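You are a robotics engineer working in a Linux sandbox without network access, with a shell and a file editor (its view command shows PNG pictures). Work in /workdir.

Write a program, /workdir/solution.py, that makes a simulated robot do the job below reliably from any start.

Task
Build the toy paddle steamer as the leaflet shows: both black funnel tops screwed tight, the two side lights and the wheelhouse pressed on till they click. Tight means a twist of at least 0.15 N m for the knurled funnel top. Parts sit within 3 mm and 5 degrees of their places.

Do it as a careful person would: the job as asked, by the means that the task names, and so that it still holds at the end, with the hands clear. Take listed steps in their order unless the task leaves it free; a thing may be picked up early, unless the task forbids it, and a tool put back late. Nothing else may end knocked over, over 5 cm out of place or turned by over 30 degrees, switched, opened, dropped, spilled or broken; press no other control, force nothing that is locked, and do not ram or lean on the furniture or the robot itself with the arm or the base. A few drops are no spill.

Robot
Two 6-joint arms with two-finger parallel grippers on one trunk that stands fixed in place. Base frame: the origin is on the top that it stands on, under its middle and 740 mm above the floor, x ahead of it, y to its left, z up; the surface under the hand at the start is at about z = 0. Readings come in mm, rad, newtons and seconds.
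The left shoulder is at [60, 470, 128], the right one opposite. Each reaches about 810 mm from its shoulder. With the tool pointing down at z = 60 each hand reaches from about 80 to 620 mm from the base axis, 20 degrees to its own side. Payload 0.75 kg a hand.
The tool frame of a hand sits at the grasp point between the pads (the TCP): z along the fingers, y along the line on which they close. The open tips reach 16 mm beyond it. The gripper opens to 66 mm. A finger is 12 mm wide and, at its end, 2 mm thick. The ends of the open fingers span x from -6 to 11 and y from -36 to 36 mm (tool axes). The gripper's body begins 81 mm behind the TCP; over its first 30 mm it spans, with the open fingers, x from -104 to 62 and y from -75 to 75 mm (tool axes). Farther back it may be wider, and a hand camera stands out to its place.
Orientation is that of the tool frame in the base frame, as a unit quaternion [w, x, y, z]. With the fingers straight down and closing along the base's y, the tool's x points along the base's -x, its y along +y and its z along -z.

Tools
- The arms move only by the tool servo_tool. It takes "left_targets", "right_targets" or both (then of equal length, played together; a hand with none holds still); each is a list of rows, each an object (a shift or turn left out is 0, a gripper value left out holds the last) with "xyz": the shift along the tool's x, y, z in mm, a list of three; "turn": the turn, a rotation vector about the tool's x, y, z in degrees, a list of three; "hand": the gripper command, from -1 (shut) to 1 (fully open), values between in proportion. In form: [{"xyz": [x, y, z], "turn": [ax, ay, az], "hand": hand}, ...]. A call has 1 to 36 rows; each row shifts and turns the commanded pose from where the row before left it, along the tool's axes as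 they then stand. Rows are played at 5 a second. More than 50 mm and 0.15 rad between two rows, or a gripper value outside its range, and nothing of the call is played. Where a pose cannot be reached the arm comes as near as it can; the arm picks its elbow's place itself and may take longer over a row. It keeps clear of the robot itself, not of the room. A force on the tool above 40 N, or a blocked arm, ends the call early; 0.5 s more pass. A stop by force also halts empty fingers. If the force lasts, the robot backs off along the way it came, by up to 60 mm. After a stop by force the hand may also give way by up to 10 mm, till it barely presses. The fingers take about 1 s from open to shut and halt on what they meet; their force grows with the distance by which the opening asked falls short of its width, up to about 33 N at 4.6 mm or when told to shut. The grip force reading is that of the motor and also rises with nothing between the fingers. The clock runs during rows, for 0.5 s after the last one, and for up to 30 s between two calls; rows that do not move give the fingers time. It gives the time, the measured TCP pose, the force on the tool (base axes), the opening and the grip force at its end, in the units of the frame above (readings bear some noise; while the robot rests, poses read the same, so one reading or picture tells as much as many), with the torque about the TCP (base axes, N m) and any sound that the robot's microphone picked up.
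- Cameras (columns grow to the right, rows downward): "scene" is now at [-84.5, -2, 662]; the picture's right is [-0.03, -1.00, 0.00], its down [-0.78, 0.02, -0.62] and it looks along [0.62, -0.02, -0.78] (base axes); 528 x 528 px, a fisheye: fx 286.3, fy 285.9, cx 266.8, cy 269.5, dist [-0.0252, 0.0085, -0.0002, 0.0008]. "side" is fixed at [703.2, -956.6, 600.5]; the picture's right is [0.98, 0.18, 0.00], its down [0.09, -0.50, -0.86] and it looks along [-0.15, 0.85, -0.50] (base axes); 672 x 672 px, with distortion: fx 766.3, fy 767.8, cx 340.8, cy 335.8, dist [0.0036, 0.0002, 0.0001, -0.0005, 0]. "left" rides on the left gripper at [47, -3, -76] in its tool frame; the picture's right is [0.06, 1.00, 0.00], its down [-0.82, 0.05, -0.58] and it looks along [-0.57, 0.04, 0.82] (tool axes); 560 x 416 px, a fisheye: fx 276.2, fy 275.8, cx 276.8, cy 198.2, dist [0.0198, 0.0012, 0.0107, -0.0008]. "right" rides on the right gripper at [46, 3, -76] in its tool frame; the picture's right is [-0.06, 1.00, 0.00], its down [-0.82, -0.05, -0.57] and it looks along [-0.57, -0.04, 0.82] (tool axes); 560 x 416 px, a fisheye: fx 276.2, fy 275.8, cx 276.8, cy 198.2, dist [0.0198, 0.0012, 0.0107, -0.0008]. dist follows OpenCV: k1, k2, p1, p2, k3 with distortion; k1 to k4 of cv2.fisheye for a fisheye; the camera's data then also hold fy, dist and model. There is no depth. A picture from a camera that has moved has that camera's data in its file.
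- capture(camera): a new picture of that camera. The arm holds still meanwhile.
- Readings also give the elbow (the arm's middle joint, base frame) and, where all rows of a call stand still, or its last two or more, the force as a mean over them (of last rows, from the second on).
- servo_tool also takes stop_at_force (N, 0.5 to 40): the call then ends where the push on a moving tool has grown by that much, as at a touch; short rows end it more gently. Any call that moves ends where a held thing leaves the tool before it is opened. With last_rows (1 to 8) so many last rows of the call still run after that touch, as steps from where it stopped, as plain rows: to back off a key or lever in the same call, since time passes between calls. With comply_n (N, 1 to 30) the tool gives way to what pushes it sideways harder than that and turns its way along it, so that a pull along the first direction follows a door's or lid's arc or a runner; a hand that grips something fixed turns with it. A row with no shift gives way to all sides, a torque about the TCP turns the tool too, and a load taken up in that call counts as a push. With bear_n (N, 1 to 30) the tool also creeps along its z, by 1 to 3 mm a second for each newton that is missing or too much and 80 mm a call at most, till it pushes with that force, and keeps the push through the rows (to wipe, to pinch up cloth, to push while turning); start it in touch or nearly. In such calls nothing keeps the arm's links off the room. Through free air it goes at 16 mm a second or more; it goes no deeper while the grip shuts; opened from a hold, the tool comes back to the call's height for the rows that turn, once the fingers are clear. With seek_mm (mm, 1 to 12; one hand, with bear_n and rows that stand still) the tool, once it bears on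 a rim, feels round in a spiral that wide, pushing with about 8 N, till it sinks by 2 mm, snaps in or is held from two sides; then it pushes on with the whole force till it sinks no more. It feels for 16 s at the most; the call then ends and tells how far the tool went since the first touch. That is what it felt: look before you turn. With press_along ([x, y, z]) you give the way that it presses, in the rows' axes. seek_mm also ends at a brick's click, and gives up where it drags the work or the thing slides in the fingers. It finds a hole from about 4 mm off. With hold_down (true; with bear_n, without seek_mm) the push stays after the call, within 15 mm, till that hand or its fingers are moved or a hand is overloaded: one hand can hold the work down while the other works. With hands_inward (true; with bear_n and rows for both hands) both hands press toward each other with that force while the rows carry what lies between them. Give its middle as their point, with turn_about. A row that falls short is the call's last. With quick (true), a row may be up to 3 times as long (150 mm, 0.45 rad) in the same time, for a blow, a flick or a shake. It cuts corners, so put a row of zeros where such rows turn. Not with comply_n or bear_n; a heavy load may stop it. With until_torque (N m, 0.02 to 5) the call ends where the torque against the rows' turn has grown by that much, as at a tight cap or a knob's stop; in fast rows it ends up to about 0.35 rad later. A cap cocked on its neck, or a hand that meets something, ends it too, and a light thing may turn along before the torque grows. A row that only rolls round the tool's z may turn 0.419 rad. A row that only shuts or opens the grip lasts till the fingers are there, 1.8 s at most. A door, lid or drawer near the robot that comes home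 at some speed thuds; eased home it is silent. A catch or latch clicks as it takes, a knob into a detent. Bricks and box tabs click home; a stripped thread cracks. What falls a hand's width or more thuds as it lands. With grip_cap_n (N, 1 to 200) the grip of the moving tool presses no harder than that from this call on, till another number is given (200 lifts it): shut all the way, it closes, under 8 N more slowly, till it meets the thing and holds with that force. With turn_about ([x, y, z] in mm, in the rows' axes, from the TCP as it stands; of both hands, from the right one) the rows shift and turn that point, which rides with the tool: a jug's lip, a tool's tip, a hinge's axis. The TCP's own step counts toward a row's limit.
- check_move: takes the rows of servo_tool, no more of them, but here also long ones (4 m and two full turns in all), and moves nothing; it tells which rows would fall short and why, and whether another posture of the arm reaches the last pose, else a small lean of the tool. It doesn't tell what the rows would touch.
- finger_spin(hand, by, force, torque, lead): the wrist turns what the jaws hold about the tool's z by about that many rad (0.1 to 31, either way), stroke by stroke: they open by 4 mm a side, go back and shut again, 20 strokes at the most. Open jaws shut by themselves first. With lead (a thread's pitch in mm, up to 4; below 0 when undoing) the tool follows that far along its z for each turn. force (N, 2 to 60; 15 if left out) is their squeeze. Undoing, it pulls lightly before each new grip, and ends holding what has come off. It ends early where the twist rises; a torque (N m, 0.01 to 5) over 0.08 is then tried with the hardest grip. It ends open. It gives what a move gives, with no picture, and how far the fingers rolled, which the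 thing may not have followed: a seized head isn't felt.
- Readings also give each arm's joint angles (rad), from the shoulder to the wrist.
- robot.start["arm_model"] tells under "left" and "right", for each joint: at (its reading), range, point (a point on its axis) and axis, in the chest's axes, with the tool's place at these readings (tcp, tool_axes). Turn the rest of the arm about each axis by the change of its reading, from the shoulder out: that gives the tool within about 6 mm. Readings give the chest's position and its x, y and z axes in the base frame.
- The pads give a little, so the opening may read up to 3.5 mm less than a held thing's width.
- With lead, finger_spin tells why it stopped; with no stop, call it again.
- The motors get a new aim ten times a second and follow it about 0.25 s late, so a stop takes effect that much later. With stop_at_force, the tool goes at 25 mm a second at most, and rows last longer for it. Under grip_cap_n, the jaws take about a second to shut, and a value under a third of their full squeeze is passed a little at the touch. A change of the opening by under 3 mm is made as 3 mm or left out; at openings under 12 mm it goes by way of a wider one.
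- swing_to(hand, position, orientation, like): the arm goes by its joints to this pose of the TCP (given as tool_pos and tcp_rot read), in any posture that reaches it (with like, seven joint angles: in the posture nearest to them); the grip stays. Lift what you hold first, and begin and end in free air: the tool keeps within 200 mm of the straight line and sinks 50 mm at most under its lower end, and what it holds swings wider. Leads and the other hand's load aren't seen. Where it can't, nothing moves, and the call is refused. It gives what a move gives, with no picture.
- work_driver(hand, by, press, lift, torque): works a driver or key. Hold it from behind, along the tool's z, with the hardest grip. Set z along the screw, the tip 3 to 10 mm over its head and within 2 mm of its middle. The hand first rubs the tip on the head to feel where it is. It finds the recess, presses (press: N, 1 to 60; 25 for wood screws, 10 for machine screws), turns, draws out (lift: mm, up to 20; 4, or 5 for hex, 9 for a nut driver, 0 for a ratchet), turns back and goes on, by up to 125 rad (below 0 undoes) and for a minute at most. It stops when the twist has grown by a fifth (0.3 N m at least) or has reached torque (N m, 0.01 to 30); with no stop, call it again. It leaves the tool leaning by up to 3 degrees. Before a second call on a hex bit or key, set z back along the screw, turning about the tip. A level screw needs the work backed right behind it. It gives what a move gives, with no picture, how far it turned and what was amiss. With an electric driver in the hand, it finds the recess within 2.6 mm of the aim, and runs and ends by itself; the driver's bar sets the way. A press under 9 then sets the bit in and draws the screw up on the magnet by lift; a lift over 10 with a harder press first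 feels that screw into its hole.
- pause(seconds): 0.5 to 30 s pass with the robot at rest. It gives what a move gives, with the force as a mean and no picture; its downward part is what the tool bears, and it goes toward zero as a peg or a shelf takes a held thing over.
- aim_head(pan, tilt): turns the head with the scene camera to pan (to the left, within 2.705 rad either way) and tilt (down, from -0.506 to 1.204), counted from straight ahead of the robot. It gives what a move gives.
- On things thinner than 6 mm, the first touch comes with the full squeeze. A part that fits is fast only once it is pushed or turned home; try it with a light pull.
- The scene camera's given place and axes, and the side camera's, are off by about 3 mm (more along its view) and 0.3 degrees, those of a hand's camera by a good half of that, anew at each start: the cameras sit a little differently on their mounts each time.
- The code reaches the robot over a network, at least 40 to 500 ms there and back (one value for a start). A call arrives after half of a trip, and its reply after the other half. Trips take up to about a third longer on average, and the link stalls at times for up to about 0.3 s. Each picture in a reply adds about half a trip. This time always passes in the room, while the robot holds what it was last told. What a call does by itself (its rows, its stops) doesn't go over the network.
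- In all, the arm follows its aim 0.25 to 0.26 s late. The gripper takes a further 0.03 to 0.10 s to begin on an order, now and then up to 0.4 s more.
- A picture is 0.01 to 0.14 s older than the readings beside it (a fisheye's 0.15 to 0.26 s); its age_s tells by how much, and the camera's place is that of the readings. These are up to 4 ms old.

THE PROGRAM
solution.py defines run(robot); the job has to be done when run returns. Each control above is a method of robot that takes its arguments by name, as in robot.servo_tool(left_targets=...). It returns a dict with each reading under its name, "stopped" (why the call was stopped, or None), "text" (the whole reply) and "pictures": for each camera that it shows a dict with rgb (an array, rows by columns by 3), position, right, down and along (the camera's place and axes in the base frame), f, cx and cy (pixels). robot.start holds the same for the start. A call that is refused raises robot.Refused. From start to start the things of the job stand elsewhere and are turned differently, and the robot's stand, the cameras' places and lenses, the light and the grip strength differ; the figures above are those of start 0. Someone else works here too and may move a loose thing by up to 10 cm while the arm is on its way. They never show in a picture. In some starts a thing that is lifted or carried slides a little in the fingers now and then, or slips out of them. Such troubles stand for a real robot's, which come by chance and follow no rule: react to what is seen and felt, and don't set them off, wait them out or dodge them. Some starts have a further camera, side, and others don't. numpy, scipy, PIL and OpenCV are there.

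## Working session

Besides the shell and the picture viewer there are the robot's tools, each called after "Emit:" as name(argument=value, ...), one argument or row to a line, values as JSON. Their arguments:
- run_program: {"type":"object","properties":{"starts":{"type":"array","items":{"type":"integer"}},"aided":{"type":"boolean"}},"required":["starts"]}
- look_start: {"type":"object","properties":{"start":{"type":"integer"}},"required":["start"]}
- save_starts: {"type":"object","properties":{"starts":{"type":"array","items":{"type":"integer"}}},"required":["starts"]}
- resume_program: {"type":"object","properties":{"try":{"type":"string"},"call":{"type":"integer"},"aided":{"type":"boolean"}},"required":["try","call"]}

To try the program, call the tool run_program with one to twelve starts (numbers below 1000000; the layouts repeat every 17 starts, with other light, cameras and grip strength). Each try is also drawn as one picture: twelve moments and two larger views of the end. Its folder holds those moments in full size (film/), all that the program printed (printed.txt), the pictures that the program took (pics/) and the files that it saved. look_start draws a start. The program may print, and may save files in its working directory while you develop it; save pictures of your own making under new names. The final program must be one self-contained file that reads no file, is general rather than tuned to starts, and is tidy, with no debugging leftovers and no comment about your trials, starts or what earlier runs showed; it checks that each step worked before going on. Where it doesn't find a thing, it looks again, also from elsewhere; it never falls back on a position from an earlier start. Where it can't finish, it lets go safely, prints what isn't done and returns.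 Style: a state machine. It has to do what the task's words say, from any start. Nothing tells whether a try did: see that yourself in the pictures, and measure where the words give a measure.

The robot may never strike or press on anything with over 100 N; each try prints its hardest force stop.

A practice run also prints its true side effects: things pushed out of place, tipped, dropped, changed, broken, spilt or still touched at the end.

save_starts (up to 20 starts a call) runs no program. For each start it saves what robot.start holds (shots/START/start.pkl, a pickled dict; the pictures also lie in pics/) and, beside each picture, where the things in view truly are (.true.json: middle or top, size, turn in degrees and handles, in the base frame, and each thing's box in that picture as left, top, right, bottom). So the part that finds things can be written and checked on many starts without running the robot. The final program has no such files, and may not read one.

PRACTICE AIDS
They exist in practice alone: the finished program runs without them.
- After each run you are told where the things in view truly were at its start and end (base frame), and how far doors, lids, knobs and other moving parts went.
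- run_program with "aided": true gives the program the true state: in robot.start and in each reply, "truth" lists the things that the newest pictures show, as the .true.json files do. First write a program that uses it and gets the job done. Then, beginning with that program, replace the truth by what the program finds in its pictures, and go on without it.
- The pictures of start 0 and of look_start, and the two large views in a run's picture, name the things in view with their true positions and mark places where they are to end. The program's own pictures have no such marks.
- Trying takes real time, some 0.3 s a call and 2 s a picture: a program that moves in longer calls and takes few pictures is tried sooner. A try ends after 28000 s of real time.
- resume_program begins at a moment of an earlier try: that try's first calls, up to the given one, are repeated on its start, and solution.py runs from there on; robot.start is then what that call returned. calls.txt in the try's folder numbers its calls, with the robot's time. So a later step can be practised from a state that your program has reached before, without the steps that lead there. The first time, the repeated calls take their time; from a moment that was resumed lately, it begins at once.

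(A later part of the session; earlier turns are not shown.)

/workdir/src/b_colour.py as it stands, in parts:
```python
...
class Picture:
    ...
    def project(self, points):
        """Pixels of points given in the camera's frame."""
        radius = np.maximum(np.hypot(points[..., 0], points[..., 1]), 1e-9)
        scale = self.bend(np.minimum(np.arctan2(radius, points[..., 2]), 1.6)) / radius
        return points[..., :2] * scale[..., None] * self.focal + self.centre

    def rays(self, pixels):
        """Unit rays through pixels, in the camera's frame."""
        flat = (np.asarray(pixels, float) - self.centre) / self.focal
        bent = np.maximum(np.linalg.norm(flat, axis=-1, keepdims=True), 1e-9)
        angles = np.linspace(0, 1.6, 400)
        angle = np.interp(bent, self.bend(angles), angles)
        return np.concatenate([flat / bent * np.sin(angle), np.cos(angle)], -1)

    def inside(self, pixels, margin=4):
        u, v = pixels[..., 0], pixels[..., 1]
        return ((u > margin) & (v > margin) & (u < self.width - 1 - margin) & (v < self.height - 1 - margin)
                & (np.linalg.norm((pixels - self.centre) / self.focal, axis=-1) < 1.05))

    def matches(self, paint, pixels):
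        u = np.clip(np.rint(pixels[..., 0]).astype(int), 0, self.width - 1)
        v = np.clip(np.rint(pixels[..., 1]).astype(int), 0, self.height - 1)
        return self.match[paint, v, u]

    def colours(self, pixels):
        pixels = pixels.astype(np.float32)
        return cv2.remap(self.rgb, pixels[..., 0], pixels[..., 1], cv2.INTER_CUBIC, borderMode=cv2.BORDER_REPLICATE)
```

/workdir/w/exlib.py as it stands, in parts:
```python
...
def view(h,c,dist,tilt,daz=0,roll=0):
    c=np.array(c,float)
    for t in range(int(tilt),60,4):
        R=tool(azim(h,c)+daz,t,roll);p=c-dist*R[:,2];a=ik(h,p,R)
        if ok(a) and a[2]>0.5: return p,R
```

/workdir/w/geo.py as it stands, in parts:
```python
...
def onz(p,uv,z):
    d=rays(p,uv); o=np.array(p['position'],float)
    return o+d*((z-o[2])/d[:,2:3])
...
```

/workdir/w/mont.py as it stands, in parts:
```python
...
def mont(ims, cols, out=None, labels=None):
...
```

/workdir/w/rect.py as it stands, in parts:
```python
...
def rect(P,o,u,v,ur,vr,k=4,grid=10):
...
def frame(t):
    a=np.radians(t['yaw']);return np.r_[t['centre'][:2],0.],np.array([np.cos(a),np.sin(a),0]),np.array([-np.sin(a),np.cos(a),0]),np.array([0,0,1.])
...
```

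View /workdir/w/t.png

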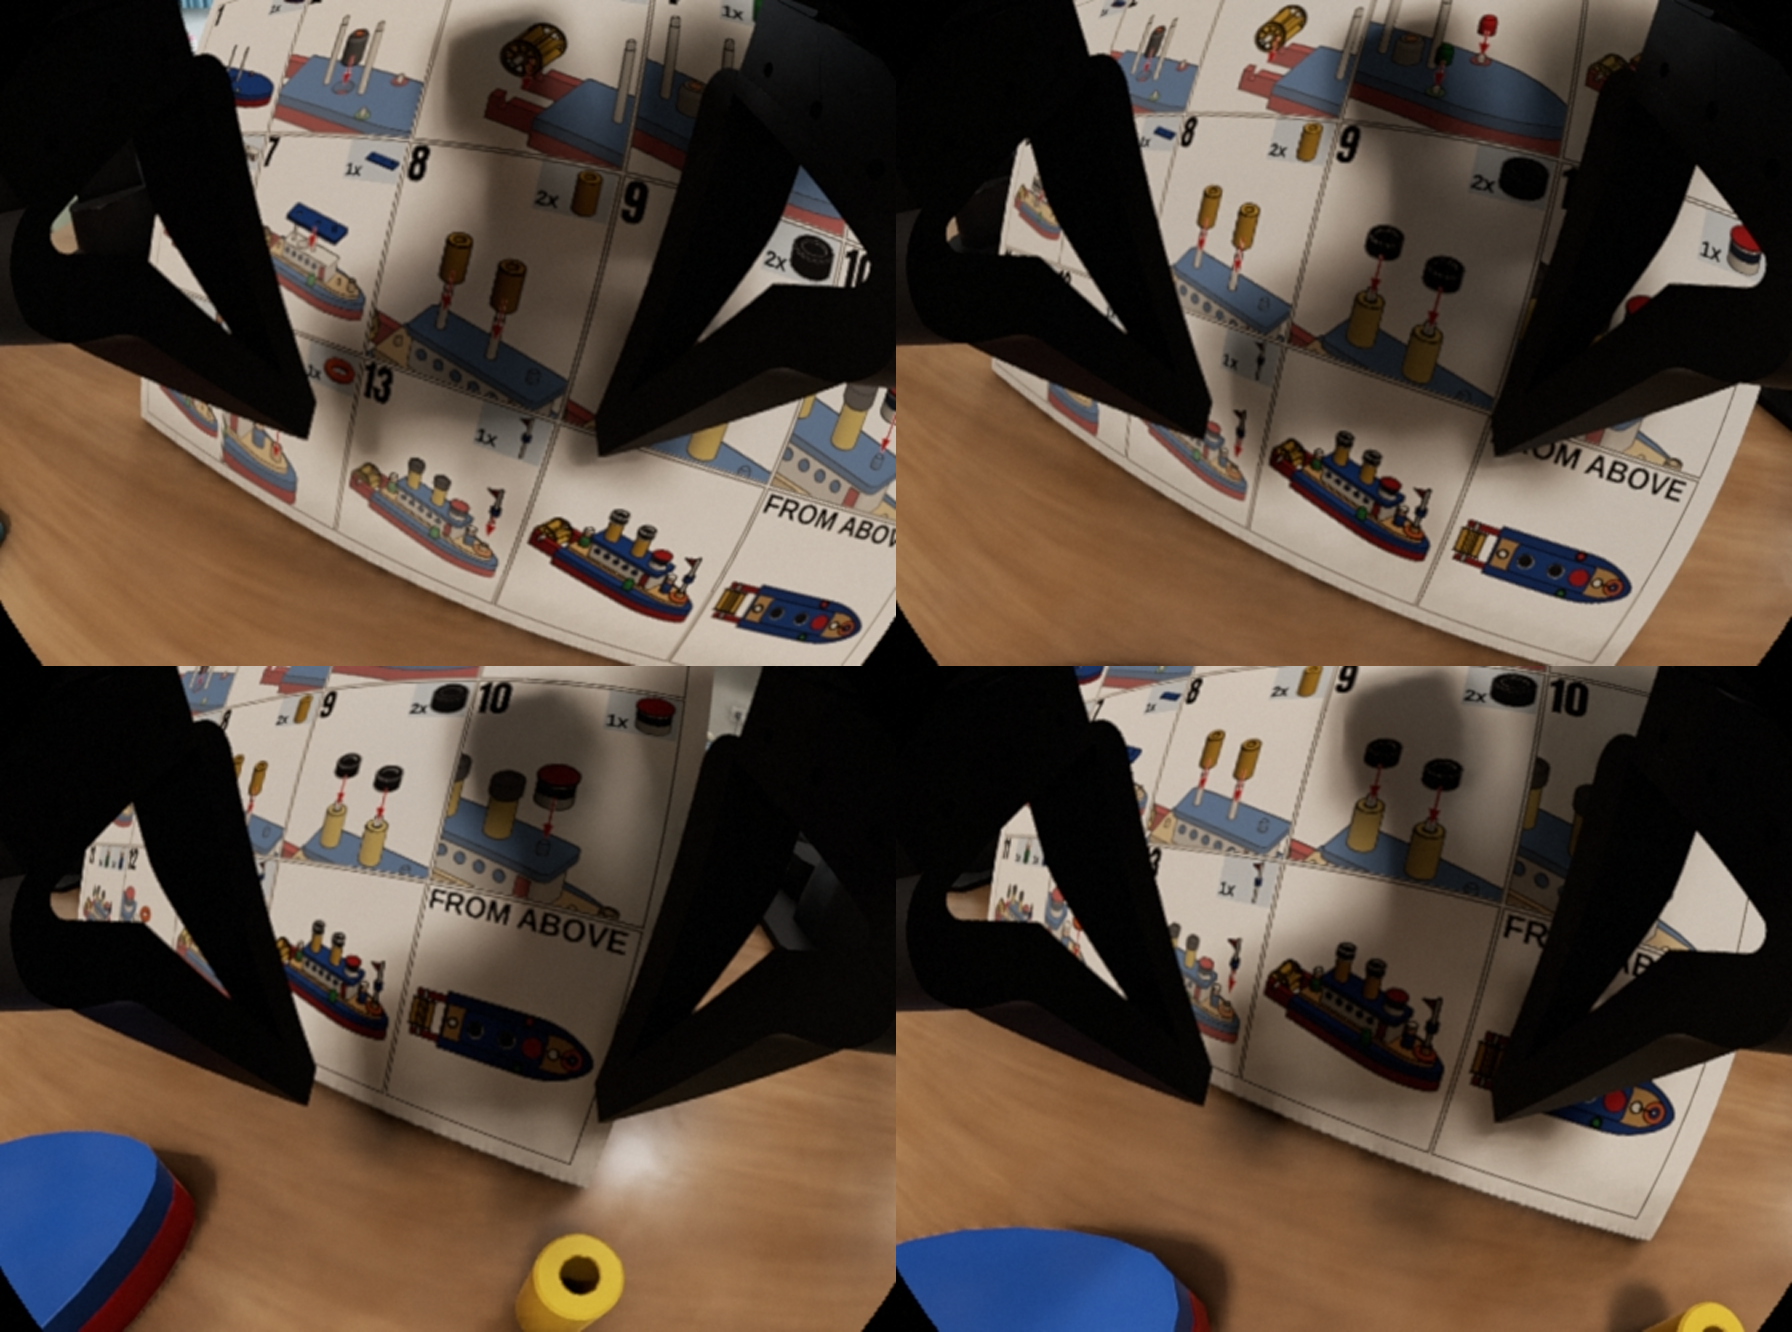

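```bash
cd /workdir/src; cat > a_math.py <<'E'
import cv2
import numpy as np
from scipy.sparse import coo_matrix
from scipy.sparse.csgraph import dijkstra
from scipy.spatial import ConvexHull
from scipy.spatial.transform import Rotation


# ---------------------------------------------------------------------------
# Rigid motions (mm and rad; a pose is a 4 x 4 matrix, a twist is shift + turn)
# ---------------------------------------------------------------------------

rad = np.radians
UP = np.array([0.0, 0.0, 1.0])


def unit(v):
    return v / np.maximum(np.linalg.norm(v, axis=-1, keepdims=True), 1e-12)


def norm(v):
    return float(np.linalg.norm(v))


def wrap(angle):
    return (angle + np.pi) % (2 * np.pi) - np.pi


def heading(v):
    return np.arctan2(v[..., 1], v[..., 0])


def between(a, b):
    """The angle between unit vectors."""
    return np.arccos(np.clip((a * b).sum(-1), -1, 1))


def rot(vector):
    return Rotation.from_rotvec(vector).as_matrix()


def rotvec(matrix):
    return Rotation.from_matrix(matrix).as_rotvec()


def pose(place=(0, 0, 0), axes=None):
    place = np.asarray(place, float)
    T = np.zeros(place.shape[:-1] + (4, 4))
    T[..., :3, :3] = np.eye(3) if axes is None else axes
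    T[..., :3, 3] = place
    T[..., 3, 3] = 1
    return T


def turn(axis, angle):
    """The pose (or poses) turned about axis 0, 1 or 2."""
    T = pose(np.zeros(np.shape(angle) + (3,)))
    i, j = (axis + 1) % 3, (axis + 2) % 3
    T[..., i, i] = T[..., j, j] = np.cos(angle)
    T[..., j, i], T[..., i, j] = np.sin(angle), -np.sin(angle)
    return T


def inverse(T):
    axes = np.swapaxes(T[..., :3, :3], -1, -2)
    return pose(-(axes @ T[..., :3, 3:])[..., 0], axes)


def apply(T, points):
    return np.asarray(points, float) @ np.swapaxes(T[..., :3, :3], -1, -2) + (
        T[:3, 3] if T.ndim == 2 else T[..., None, :3, 3])


def raised(T, height):
    return pose(np.multiply.outer(height, UP)) @ T


def backed(T, distance):
    """A tool pose drawn back along its fingers."""
    return T @ pose(np.multiply.outer(distance, -UP))


def nudged(T, twist):
    """T shifted, and turned about its own origin, in its parent's axes."""
    return pose(T[:3, 3] + twist[..., :3], rot(twist[..., 3:]) @ T[:3, :3])


def difference(A, B):
    """The twist that nudges B into A."""
    return np.r_[A[:3, 3] - B[:3, 3], rotvec(A[:3, :3] @ B[:3, :3].T)]


def twist_map(origin, axes=np.eye(3)):
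    """Takes a twist about origin, given in axes, to one about the base origin."""
    M = np.zeros((6, 6))
    M[:3, :3] = M[3:, 3:] = axes
    M[:3, 3:] = np.cross(origin, axes.T).T
    return M


def aligned(T, axis, direction):
    """T turned the short way until one of its axes has the direction."""
    swing = unit(np.cross(T[:3, axis], direction)) * between(T[:3, axis], direction)
    return nudged(T, np.r_[0, 0, 0, swing])


def spread(length, spacing):
    """Evenly spaced fractions of a length."""
    count = max(1, int(length / spacing + 0.37))
    return (np.arange(count) + 0.5) / count


def grid(*values):
    """All combinations of the values, as one flat array for each."""
    return [v.ravel() for v in np.meshgrid(*values, indexing="ij")]
E
cat > c_shape.py <<'E'


# ---------------------------------------------------------------------------
# Solids: what a ray meets, which edges a camera can see, how near a point is
# ---------------------------------------------------------------------------

def circle(x, y, z, radius, spacing=2.0):
    """Points, tangents and outward directions round a level circle."""
    count = int(np.clip(2 * np.pi * radius / spacing, 12, 48))
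    a = np.arange(count) * 2 * np.pi / count
    out = np.c_[np.cos(a), np.sin(a), np.zeros(count)]
    return out * radius + [x, y, z], np.cross(UP, out), out


def edge_rows(points, tangent, face_a, face_b, crease):
    """One row for each edge point; a crease also shows with both faces in view."""
    columns = [np.broadcast_to(v, points.shape) for v in (points, tangent, face_a, face_b)]
    return np.hstack(columns + [np.full((len(points), 1), float(crease))])


def facing_edges(rows, eye):
    sight = eye - rows[:, :3]
    a = (sight * rows[:, 6:9]).sum(1) > 0
    b = (sight * rows[:, 9:12]).sum(1) > 0
    return (a != b) | (a & b & (rows[:, 12] > 0))


class Block:
    """A convex solid; spots (x, y, radius, paint) are holes or marks on its top."""

    def __init__(self, corners, paint, spots=(), spacing=4.0, margin=0.0):
        self.corners = corners = np.array(corners, float)
        self.paint, self.spots = paint, spots
        skin = ConvexHull(corners)
        planes = np.unique(skin.equations.round(6) + 0.0, axis=0)
        self.normals, self.offsets = planes[:, :3], margin - planes[:, 3]
        self.centre = (corners.min(0) + corners.max(0)) / 2
        self.radius = np.linalg.norm(corners - self.centre, axis=1).max() + 2 * margin
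        rows = []
        for facet, others in enumerate(skin.neighbors):
            for k, other in enumerate(others):
                a, b = skin.equations[[facet, other], :3]
                if other > facet and a @ b < 0.99999:
                    start, end = corners[np.delete(skin.simplices[facet], k)]
                    points = start + np.outer(spread(norm(end - start), spacing), end - start)
                    rows.append(edge_rows(points, unit(end - start), a, b, max(a[2], b[2]) > 0.99))
        for x, y, radius, _ in spots:
            rows.append(edge_rows(*circle(x, y, corners[:, 2].max(), radius)[:2], UP, UP, True))
        self.rows = np.vstack(rows)

    def edges(self, eye):
        return self.rows[:, :6], facing_edges(self.rows, eye)

    def distance(self, points):
        return (points @ self.normals.T - self.offsets).max(1)

    def meet(self, eye, rays):
        slope = rays @ self.normals.T
        depth = (self.offsets - self.normals @ eye) / np.where(slope == 0, 1e-12, slope)
        entering = np.where(slope < 0, depth, -np.inf)
        near, rise = entering.max(1), self.normals[entering.argmax(1), 2]
        far = np.where(slope >= 0, depth, np.inf).min(1)
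        paint = np.full(len(rays), self.paint)
        where = eye[:2] + near[:, None] * rays[:, :2]
        for x, y, radius, spot in self.spots:
            paint[(np.hypot(where[:, 0] - x, where[:, 1] - y) < radius) & (rise > 0.99)] = spot
        return np.where((near < far) & (near > 0), near, np.inf), paint, rise


class Lathe:
    """An upright solid of revolution; its profile lists (radius, z, paint) from below."""

    def __init__(self, profile, x=0.0, y=0.0, spacing=2.0):
        self.axis = np.array([x, y, 0.0])
        table = np.array(profile, float)
        self.start, self.end = table[:-1, :2], table[1:, :2]
        self.paints = table[1:, 2].astype(int)
        self.run = unit(self.end - self.start)
        self.length = np.linalg.norm(self.end - self.start, axis=1)
        self.normal = np.c_[self.run[:, 1], -self.run[:, 0]]
        self.low, self.high = table[:, 1].min(), table[:, 1].max()
        self.width = table[:, 0].max()
        self.centre = np.array([x, y, (self.low + self.high) / 2])
        self.radius = np.hypot(self.width, (self.high - self.low) / 2)
        rows = []
        for i in range(1, len(self.start)):
            points, tangents, out = circle(x, y, self.start[i, 1], self.start[i, 0], spacing)
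            a, b = (out * n[0] + UP * n[1] for n in self.normal[i - 1:i + 1])
            sharp = self.normal[i - 1] @ self.normal[i] < 0.3
            rows.append(edge_rows(points, tangents, a, b, sharp or self.paints[i - 1] != self.paints[i]))
        self.rows = np.vstack(rows)
        walls = [(i, s) for i in np.flatnonzero(self.normal[:, 0] > 0.2) for s in spread(self.length[i], spacing)]
        self.wall = np.array([i for i, _ in walls])
        self.wall_points = np.array([self.start[i] + s * (self.end[i] - self.start[i]) for i, s in walls])

    def edges(self, eye):
        local = eye - self.axis
        (r, z), (a, b) = self.wall_points.T, self.normal[self.wall].T
        cosine = (a * r - b * (local[2] - z)) / (a * max(norm(local[:2]), 1e-6))
        found, seen = [self.rows[:, :6]], [facing_edges(self.rows, eye)]
        for side in (-1, 1):
            angle = heading(local) + side * np.arccos(np.clip(cosine, -1, 1))
            out = np.c_[np.cos(angle), np.sin(angle), np.zeros(len(r))]
            run = self.run[self.wall]
            found.append(np.hstack([self.axis + out * r[:, None] + np.outer(z, UP),
                                    out * run[:, :1] + UP * run[:, 1:]]))
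            seen.append(np.abs(cosine) < 0.95)
        return np.vstack(found), np.concatenate(seen)

    def distance(self, points):
        out = np.hypot(points[:, 0] - self.axis[0], points[:, 1] - self.axis[1]) - self.width
        over = np.maximum(points[:, 2] - self.high, self.low - points[:, 2])
        return np.where((out > 0) & (over > 0), np.hypot(out, over), np.maximum(out, over))

    def meet(self, eye, rays):
        o = eye - self.axis
        a, b = self.normal.T
        level = (self.normal * self.start).sum(1) - b * o[2]
        dz = rays[:, 2:]
        qa = a * a * (rays[:, :2] ** 2).sum(1, keepdims=True) - (b * dz) ** 2
        qb = a * a * (rays[:, :2] @ o[:2])[:, None] + level * b * dz
        square = qb * qb - qa * (a * a * (o[:2] @ o[:2]) - level ** 2)
        root = np.sqrt(np.where(np.abs(a) < 1e-6, 0, np.where(square < 0, np.nan, square)))
        qa = np.where(qa == 0, 1e-12, qa)
        depth = np.stack([(-qb - root) / qa, (-qb + root) / qa])
        dr = np.hypot(o[0] + depth * rays[:, :1], o[1] + depth * rays[:, 1:2]) - self.start[:, 0]
        dh = o[2] + depth * dz - self.start[:, 1]
        along = dr * self.run[:, 0] + dh * self.run[:, 1]
        good = (along >= 0) & (along <= self.length) & (np.abs(dr * a + dh * b) < 0.01) & (depth > 0)
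        depth = np.where(good, depth, np.inf).min(0)
        face = depth.argmin(1)
        return depth.min(1), self.paints[face], b[face]


class Shape:
    """Solids that move together, with a ball that holds them all."""

    def __init__(self, *solids):
        self.solids = solids
        self.points = np.vstack([solid.rows[:, :3] for solid in solids])
        self.low, self.high = self.points.min(0), self.points.max(0)
        self.centre = (self.low + self.high) / 2
        self.radius = np.linalg.norm(self.points - self.centre, axis=1).max() + 4


def prism(outline, low, high, paint, *spots, **options):
    return Block([(x, y, z) for x, y in outline for z in (low, high)], paint, spots, **options)


def box(xs, ys, zs, paint, **options):
    return prism([(x, y) for x in xs for y in ys], *zs, paint, **options)


def rod(radius, low, high, paint, x=0.0, y=0.0, spacing=2.0):
    return Lathe([(0, low, paint), (radius, low, paint), (radius, high, paint), (0, high, paint)], x, y, spacing)


def mirrored(half):
    return [(x, side * y) for x, y in half for side in (-1, 1)]


def rounded(back, front, width, radius):
    arc = [(radius * (1 - np.cos(a)), width - radius * (1 - np.sin(a))) for a in np.linspace(0, np.pi / 2, 4)]
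    return mirrored([(back + x, y) for x, y in arc] + [(front - x, y) for x, y in arc])


class Hits:
    """What each ray from the eye meets first: the table or one of the (shape, pose) pairs."""

    def __init__(self, placed, eye, rays):
        depth = -eye[2] / np.minimum(rays[:, 2], -1e-9)
        table = on_table(eye + depth[:, None] * rays)
        self.depth = np.where(table, depth, np.inf)
        self.paint = np.where(table, WOOD, ANY)
        self.rise = table * 1.0
        self.body = np.full(len(rays), -1)
        self.solid = np.full(len(rays), -1)
        for index, (shape, T) in enumerate(placed):
            local_eye, local_rays = (eye - T[:3, 3]) @ T[:3, :3], rays @ T[:3, :3]
            for number, solid in enumerate(shape.solids if self.near(shape, local_eye, local_rays).size else ()):
                near = self.near(solid, local_eye, local_rays)
                if near.size:
                    depth, paint, rise = solid.meet(local_eye, local_rays[near])
                    first = depth < self.depth[near]
                    hit = near[first]
                    self.depth[hit], self.paint[hit], self.rise[hit] = depth[first], paint[first], rise[first] * T[2, 2]
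                    self.body[hit], self.solid[hit] = index, number

    @staticmethod
    def near(ball, eye, rays):
        offset = ball.centre - eye
        return np.flatnonzero(offset @ offset - np.maximum(rays @ offset, 0) ** 2 < ball.radius ** 2 + 1)


def on_table(points, margin=0.0):
    x, y = points[..., 0], points[..., 1]
    return (x > margin) & (x < TABLE_DEPTH - margin) & (np.abs(y) < TABLE_HALF_WIDTH - margin)


def gaps(placed, centres, radii, most=30.0):
    """How far each ball is from the nearest of the (shape, pose) pairs, up to a most."""
    points = centres.reshape(-1, 3)
    radii = np.broadcast_to(radii, centres.shape[:-1]).ravel()
    gap = np.full(len(points), most)
    for shape, T in placed:
        offset = points - apply(T, shape.centre)
        near = np.flatnonzero(np.einsum("ij,ij->i", offset, offset) < (shape.radius + radii + most) ** 2)
        local = (points[near] - T[:3, 3]) @ T[:3, :3]
        close = np.maximum(shape.low - local, local - shape.high).max(1) < radii[near] + most
        near, local = near[close], local[close]
        for solid in shape.solids if near.size else ():
            gap[near] = np.minimum(gap[near], solid.distance(local) - radii[near])
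    return gap.reshape(centres.shape[:-1])
E
cat > d_edges.py <<'E'


# ---------------------------------------------------------------------------
# Edges: where a model says they are, and where the picture has them
# ---------------------------------------------------------------------------

class Outline:
    """The visible edge points of one placed shape, with the paint on either side."""

    def __init__(self, picture, camera, placed, index, side=1.6):
        shape, T = placed[index]
        self.picture = picture
        eye = camera[:3, 3]
        found = [solid.edges(apply(inverse(T), eye)) for solid in shape.solids]
        rows = np.vstack([rows[seen] for rows, seen in found])
        owner = np.concatenate([np.full(seen.sum(), n) for n, (_, seen) in enumerate(found)])
        self.points, self.tangents = rows[:, :3], rows[:, 3:]
        self.move(inverse(camera) @ T)
        keep = np.flatnonzero(picture.inside(self.pixels))
        pixels, across = self.pixels[keep], self.across[keep]
        probes = picture.rays(np.vstack([pixels - side * across, pixels + side * across]))
        hits = Hits(placed, eye, probes @ camera[:3, :3].T)
        depth, paint, rise, body, solid = (
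            v.reshape(2, -1) for v in (hits.depth, hits.paint, hits.rise, hits.body, hits.solid))
        own = (body == index) & (solid == owner[keep])
        distance = np.linalg.norm(self.seen_at[keep], axis=1)
        hidden = (depth < distance - np.where(own, 12, 2.5)).any(0) | (paint == UNSEEN).any(0)
        shaded = own.all(0) & (np.abs(rise[0] - rise[1]) > 0.7) & (paint[0] > UNSEEN)
        useful = own.any(0) & ~hidden & ((paint[0] != paint[1]) | shaded) & (paint.max(0) > UNSEEN)
        cells = np.c_[pixels // 2.5, paint.T][useful]
        chosen = np.flatnonzero(useful)[np.unique(cells, axis=0, return_index=True)[1]]
        self.rows = keep[chosen]
        self.points, self.tangents = self.points[self.rows], self.tangents[self.rows]
        self.paint, self.own = paint[:, chosen], body[:, chosen] == index
        self.step = np.where(self.paint[0] == self.paint[1], np.sign(rise[1] - rise[0])[chosen], 0)
        self.move(inverse(camera) @ T)

    def __len__(self):
        return len(self.points)

    def move(self, in_camera):
        """Projects the points anew, for another pose of the shape in the camera's frame."""
        self.seen_at = apply(in_camera, self.points)
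        self.pixels = self.picture.project(self.seen_at)
        run = self.picture.project(self.seen_at + 0.1 * self.tangents @ in_camera[:3, :3].T) - self.pixels
        self.across = unit(run[:, ::-1] * [1, -1])

    def slopes(self):
        """Pixels across each edge for one mm along each axis of the camera."""
        moved = self.picture.project(self.seen_at + 0.01 * np.eye(3)[:, None])
        return ((moved - self.pixels) * self.across).sum(2).T * 100

    def agreement(self, pixels, side):
        """How well the paints on both sides fit, for edges at pixels (..., point, 2)."""
        at = [pixels - side * self.across, pixels + side * self.across]
        fit = 1.0
        for a, b in ((0, 1), (1, 0)):
            match = self.picture.matches(self.paint[a], at[a])
            unlike = 1 - self.picture.matches(self.paint[b], at[a])
            known = self.paint[a] > UNSEEN
            other = np.where(self.own[a] | (self.paint[a] == self.paint[b]), match, np.maximum(match, 0.4 * unlike))
            fit = fit * np.where(known, other, np.where(self.paint[a] == HOLE, 0.6 + 0.4 * unlike, unlike))
        return fit

    def measure(self, reach):
        """Offsets of the picture's edges along the normals, and how sure each is."""
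        steps = np.arange(-reach - 1.5, reach + 1.6, 0.5)
        line = self.pixels + steps[:, None, None] * self.across
        run = self.across[:, ::-1] * [0.8, -0.8]
        strip = sum(self.picture.colours(line + k * run) for k in (-1, 0, 1)) / 3
        change = strip[2:] - strip[:-2]
        strength = np.linalg.norm(change, axis=2) / np.sqrt(np.abs(strip[1:-1].max(2)) + 0.15)
        darker_hole = (self.paint[0] == HOLE) * 1.0 - (self.paint[1] == HOLE)
        wanted = np.where(np.maximum(*self.paint) == WHITE, self.step + darker_hole, self.step)
        before, middle, after = strength[:-2], strength[1:-1], strength[2:]
        peak = (middle > before) & (middle >= after) & (change[1:-1].sum(2) * wanted >= 0)
        offsets = steps[2:-2, None] + 0.25 * (before - after) / np.minimum(before - 2 * middle + after, -1e-9)
        sure = peak * middle ** 2 / (middle ** 2 + 0.06 ** 2) * self.agreement(line[2:-2], 2.0)
        best = (sure * np.exp(-0.5 * (steps[2:-2, None] / reach) ** 2)).argmax(0)
        column = np.arange(len(self))
        sure = sure[best, column]
        return np.where(sure > 0.15, offsets[best, column], 0), np.where(sure > 0.15, sure, 0)
E
cd ../w; cat > t17.py <<'E'
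from rect import *
ims=[]
for s in (0,6,8,13):
    P=start(s)['pictures']['scene']
    ims.append(rect(P,(0,0,60),(0,-1,0),(1,0,0),(-1000,1000),(-100,800),.45,50))
mont(ims,2,'t.png')
S=start(8)['pictures']['side']
print(onz(S,[(1091-672,437),(1207-672,467),(1247-672,415)],0).round(),onz(S,[(1088-672,415),(1208-672,447),(1249-672,394),(1156-672,375)],55).round())
print(onz(S,[(1147-672,545),(1288-672,372),(0,325)],0).round())
S=start(13)['pictures']['side'];print(onz(S,[(1228-672,1247-672),(1330-672,1092-672),(0,985-672)],0).round())
E
python3 t17.py
```

```text
[[491. 535.   0.]
 [459. 768.   0.]
 [208. 763.   0.]] [[503. 532.  55.]
 [480. 772.  55.]
 [218. 764.  55.]
 [246. 562.  55.]]
[[ 732.  774.    0.]
 [ -78.  774.    0.]
 [ 652. -797.    0.]]
[[ 561.  851.    0.]
 [ -22.  697.    0.]
 [ 734. -820.    0.]]
```

View /workdir/w/t.png

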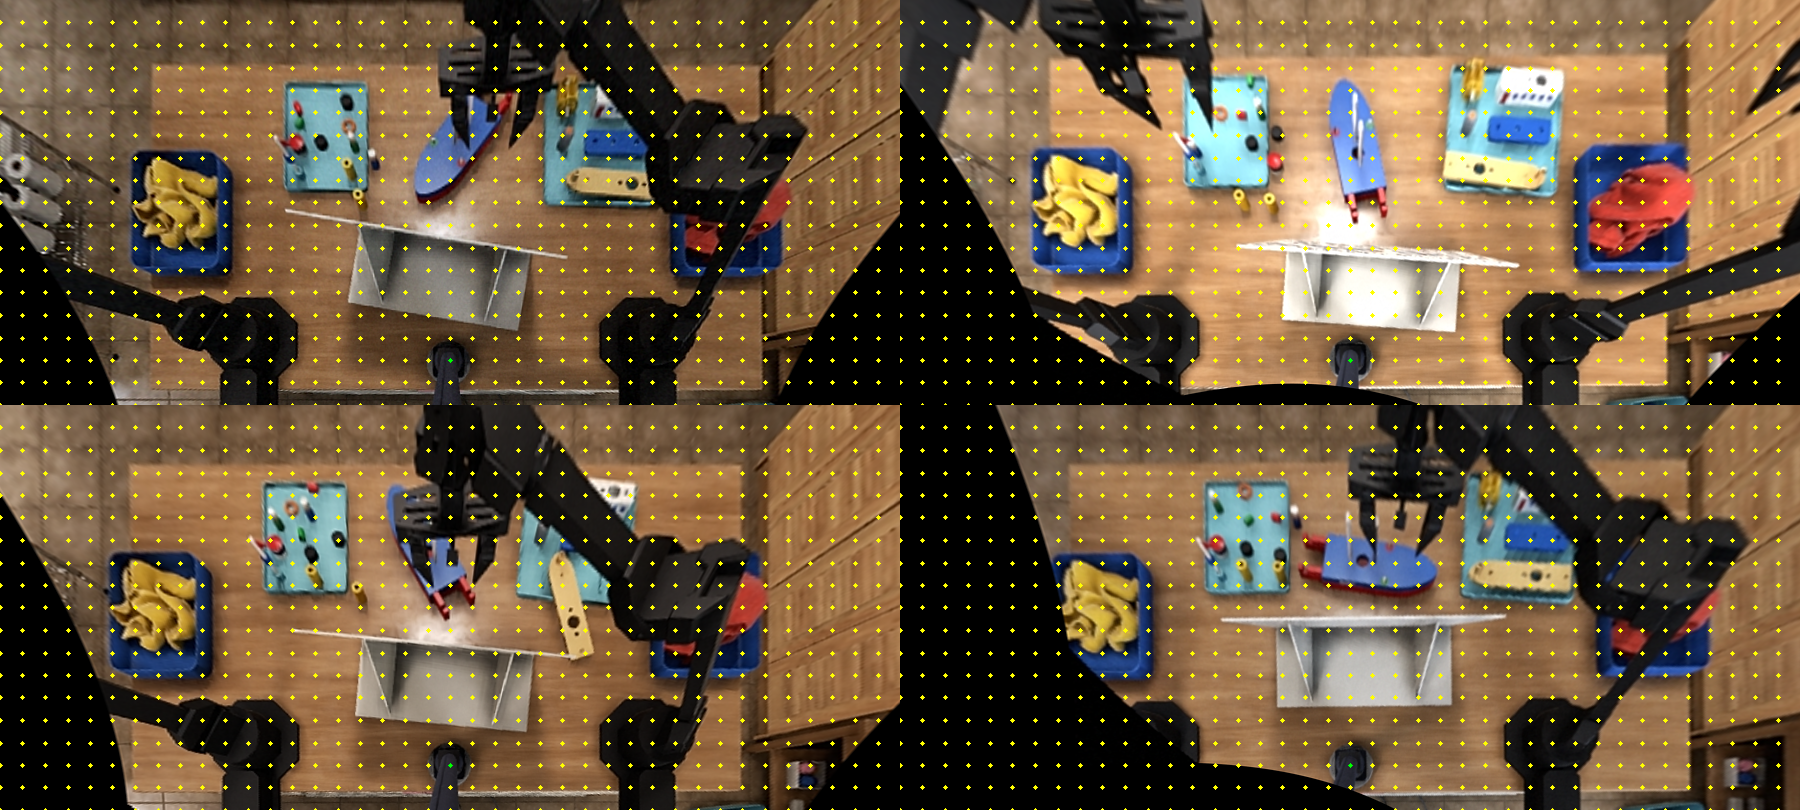

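```bash
cd /workdir; ls; ls src w runs; wc -l src/* w/*.py; cat src/a_math.py
```

```text
old
pics
runs
shots
solution.py
src
start0
w
runs:
002_start0
003_start0
004_start0
004_start3
004_start6
004_start9
005_start0
005_start6
006_start0
006_start6

src:
a_math.py
b_colour.py
c_shape.py
d_edges.py

w:
ba.py
ba1.pkl
core.py
e2.py
e3.py
e4.py
e5.py
exlib.py
geo.py
kin0.py
maps.py
mont.py
par.json
plot.py
rect.py
scene_a.png
shapes.py
side_a.png
side_b.png
side_c.png
t.png
t0x.png
t1.py
t10.py
t11.py
t12.py
t13.py
t14.py
t15.py
t16.py
t17.py
t2.png
t2.py
t3.py
t4.py
t5.py
t6.py
t6x.png
t7.py
t8.py
t9.py
  115 src/a_math.py
   86 src/b_colour.py
  213 src/c_shape.py
   82 src/d_edges.py
  110 w/ba.py
    4 w/core.py
   19 w/e2.py
   19 w/e3.py
   31 w/e4.py
   27 w/e5.py
   73 w/exlib.py
   28 w/geo.py
   15 w/kin0.py
   20 w/maps.py
   10 w/mont.py
   12 w/plot.py
   20 w/rect.py
   58 w/shapes.py
   13 w/t1.py
   12 w/t10.py
   19 w/t11.py
    9 w/t12.py
   13 w/t13.py
   26 w/t14.py
   23 w/t15.py
    5 w/t16.py
   10 w/t17.py
   10 w/t2.py
   13 w/t3.py
   19 w/t4.py
   43 w/t5.py
   25 w/t6.py
   22 w/t7.py
   18 w/t8.py
   17 w/t9.py
 1239 total
import cv2
import numpy as np
from scipy.sparse import coo_matrix
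from scipy.sparse.csgraph import dijkstra
from scipy.spatial import ConvexHull
from scipy.spatial.transform import Rotation


# ---------------------------------------------------------------------------
# Rigid motions (mm and rad; a pose is a 4 x 4 matrix, a twist is shift + turn)
# ---------------------------------------------------------------------------

rad = np.radians
UP = np.array([0.0, 0.0, 1.0])


def unit(v):
    return v / np.maximum(np.linalg.norm(v, axis=-1, keepdims=True), 1e-12)


def norm(v):
    return float(np.linalg.norm(v))


def wrap(angle):
    return (angle + np.pi) % (2 * np.pi) - np.pi


def heading(v):
    return np.arctan2(v[..., 1], v[..., 0])


def between(a, b):
    """The angle between unit vectors."""
    return np.arccos(np.clip((a * b).sum(-1), -1, 1))


def rot(vector):
    return Rotation.from_rotvec(vector).as_matrix()


def rotvec(matrix):
    return Rotation.from_matrix(matrix).as_rotvec()


def pose(place=(0, 0, 0), axes=None):
    place = np.asarray(place, float)
    T = np.zeros(place.shape[:-1] + (4, 4))
    T[..., :3, :3] = np.eye(3) if axes is None else axes
    T[..., :3, 3] = place
    T[..., 3, 3] = 1
    return T


def turn(axis, angle):
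    """The pose (or poses) turned about axis 0, 1 or 2."""
    T = pose(np.zeros(np.shape(angle) + (3,)))
    i, j = (axis + 1) % 3, (axis + 2) % 3
    T[..., i, i] = T[..., j, j] = np.cos(angle)
    T[..., j, i], T[..., i, j] = np.sin(angle), -np.sin(angle)
    return T


def inverse(T):
    axes = np.swapaxes(T[..., :3, :3], -1, -2)
    return pose(-(axes @ T[..., :3, 3:])[..., 0], axes)


def apply(T, points):
    return np.asarray(points, float) @ np.swapaxes(T[..., :3, :3], -1, -2) + (
        T[:3, 3] if T.ndim == 2 else T[..., None, :3, 3])


def raised(T, height):
    return pose(np.multiply.outer(height, UP)) @ T


def backed(T, distance):
    """A tool pose drawn back along its fingers."""
    return T @ pose(np.multiply.outer(distance, -UP))


def nudged(T, twist):
    """T shifted, and turned about its own origin, in its parent's axes."""
    return pose(T[:3, 3] + twist[..., :3], rot(twist[..., 3:]) @ T[:3, :3])


def difference(A, B):
    """The twist that nudges B into A."""
    return np.r_[A[:3, 3] - B[:3, 3], rotvec(A[:3, :3] @ B[:3, :3].T)]


def twist_map(origin, axes=np.eye(3)):
    """Takes a twist about origin, given in axes, to one about the base origin."""
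    M = np.zeros((6, 6))
    M[:3, :3] = M[3:, 3:] = axes
    M[:3, 3:] = np.cross(origin, axes.T).T
    return M


def aligned(T, axis, direction):
    """T turned the short way until one of its axes has the direction."""
    swing = unit(np.cross(T[:3, axis], direction)) * between(T[:3, axis], direction)
    return nudged(T, np.r_[0, 0, 0, swing])


def spread(length, spacing):
    """Evenly spaced fractions of a length."""
    count = max(1, int(length / spacing + 0.37))
    return (np.arange(count) + 0.5) / count


def grid(*values):
    """All combinations of the values, as one flat array for each."""
    return [v.ravel() for v in np.meshgrid(*values, indexing="ij")]
```

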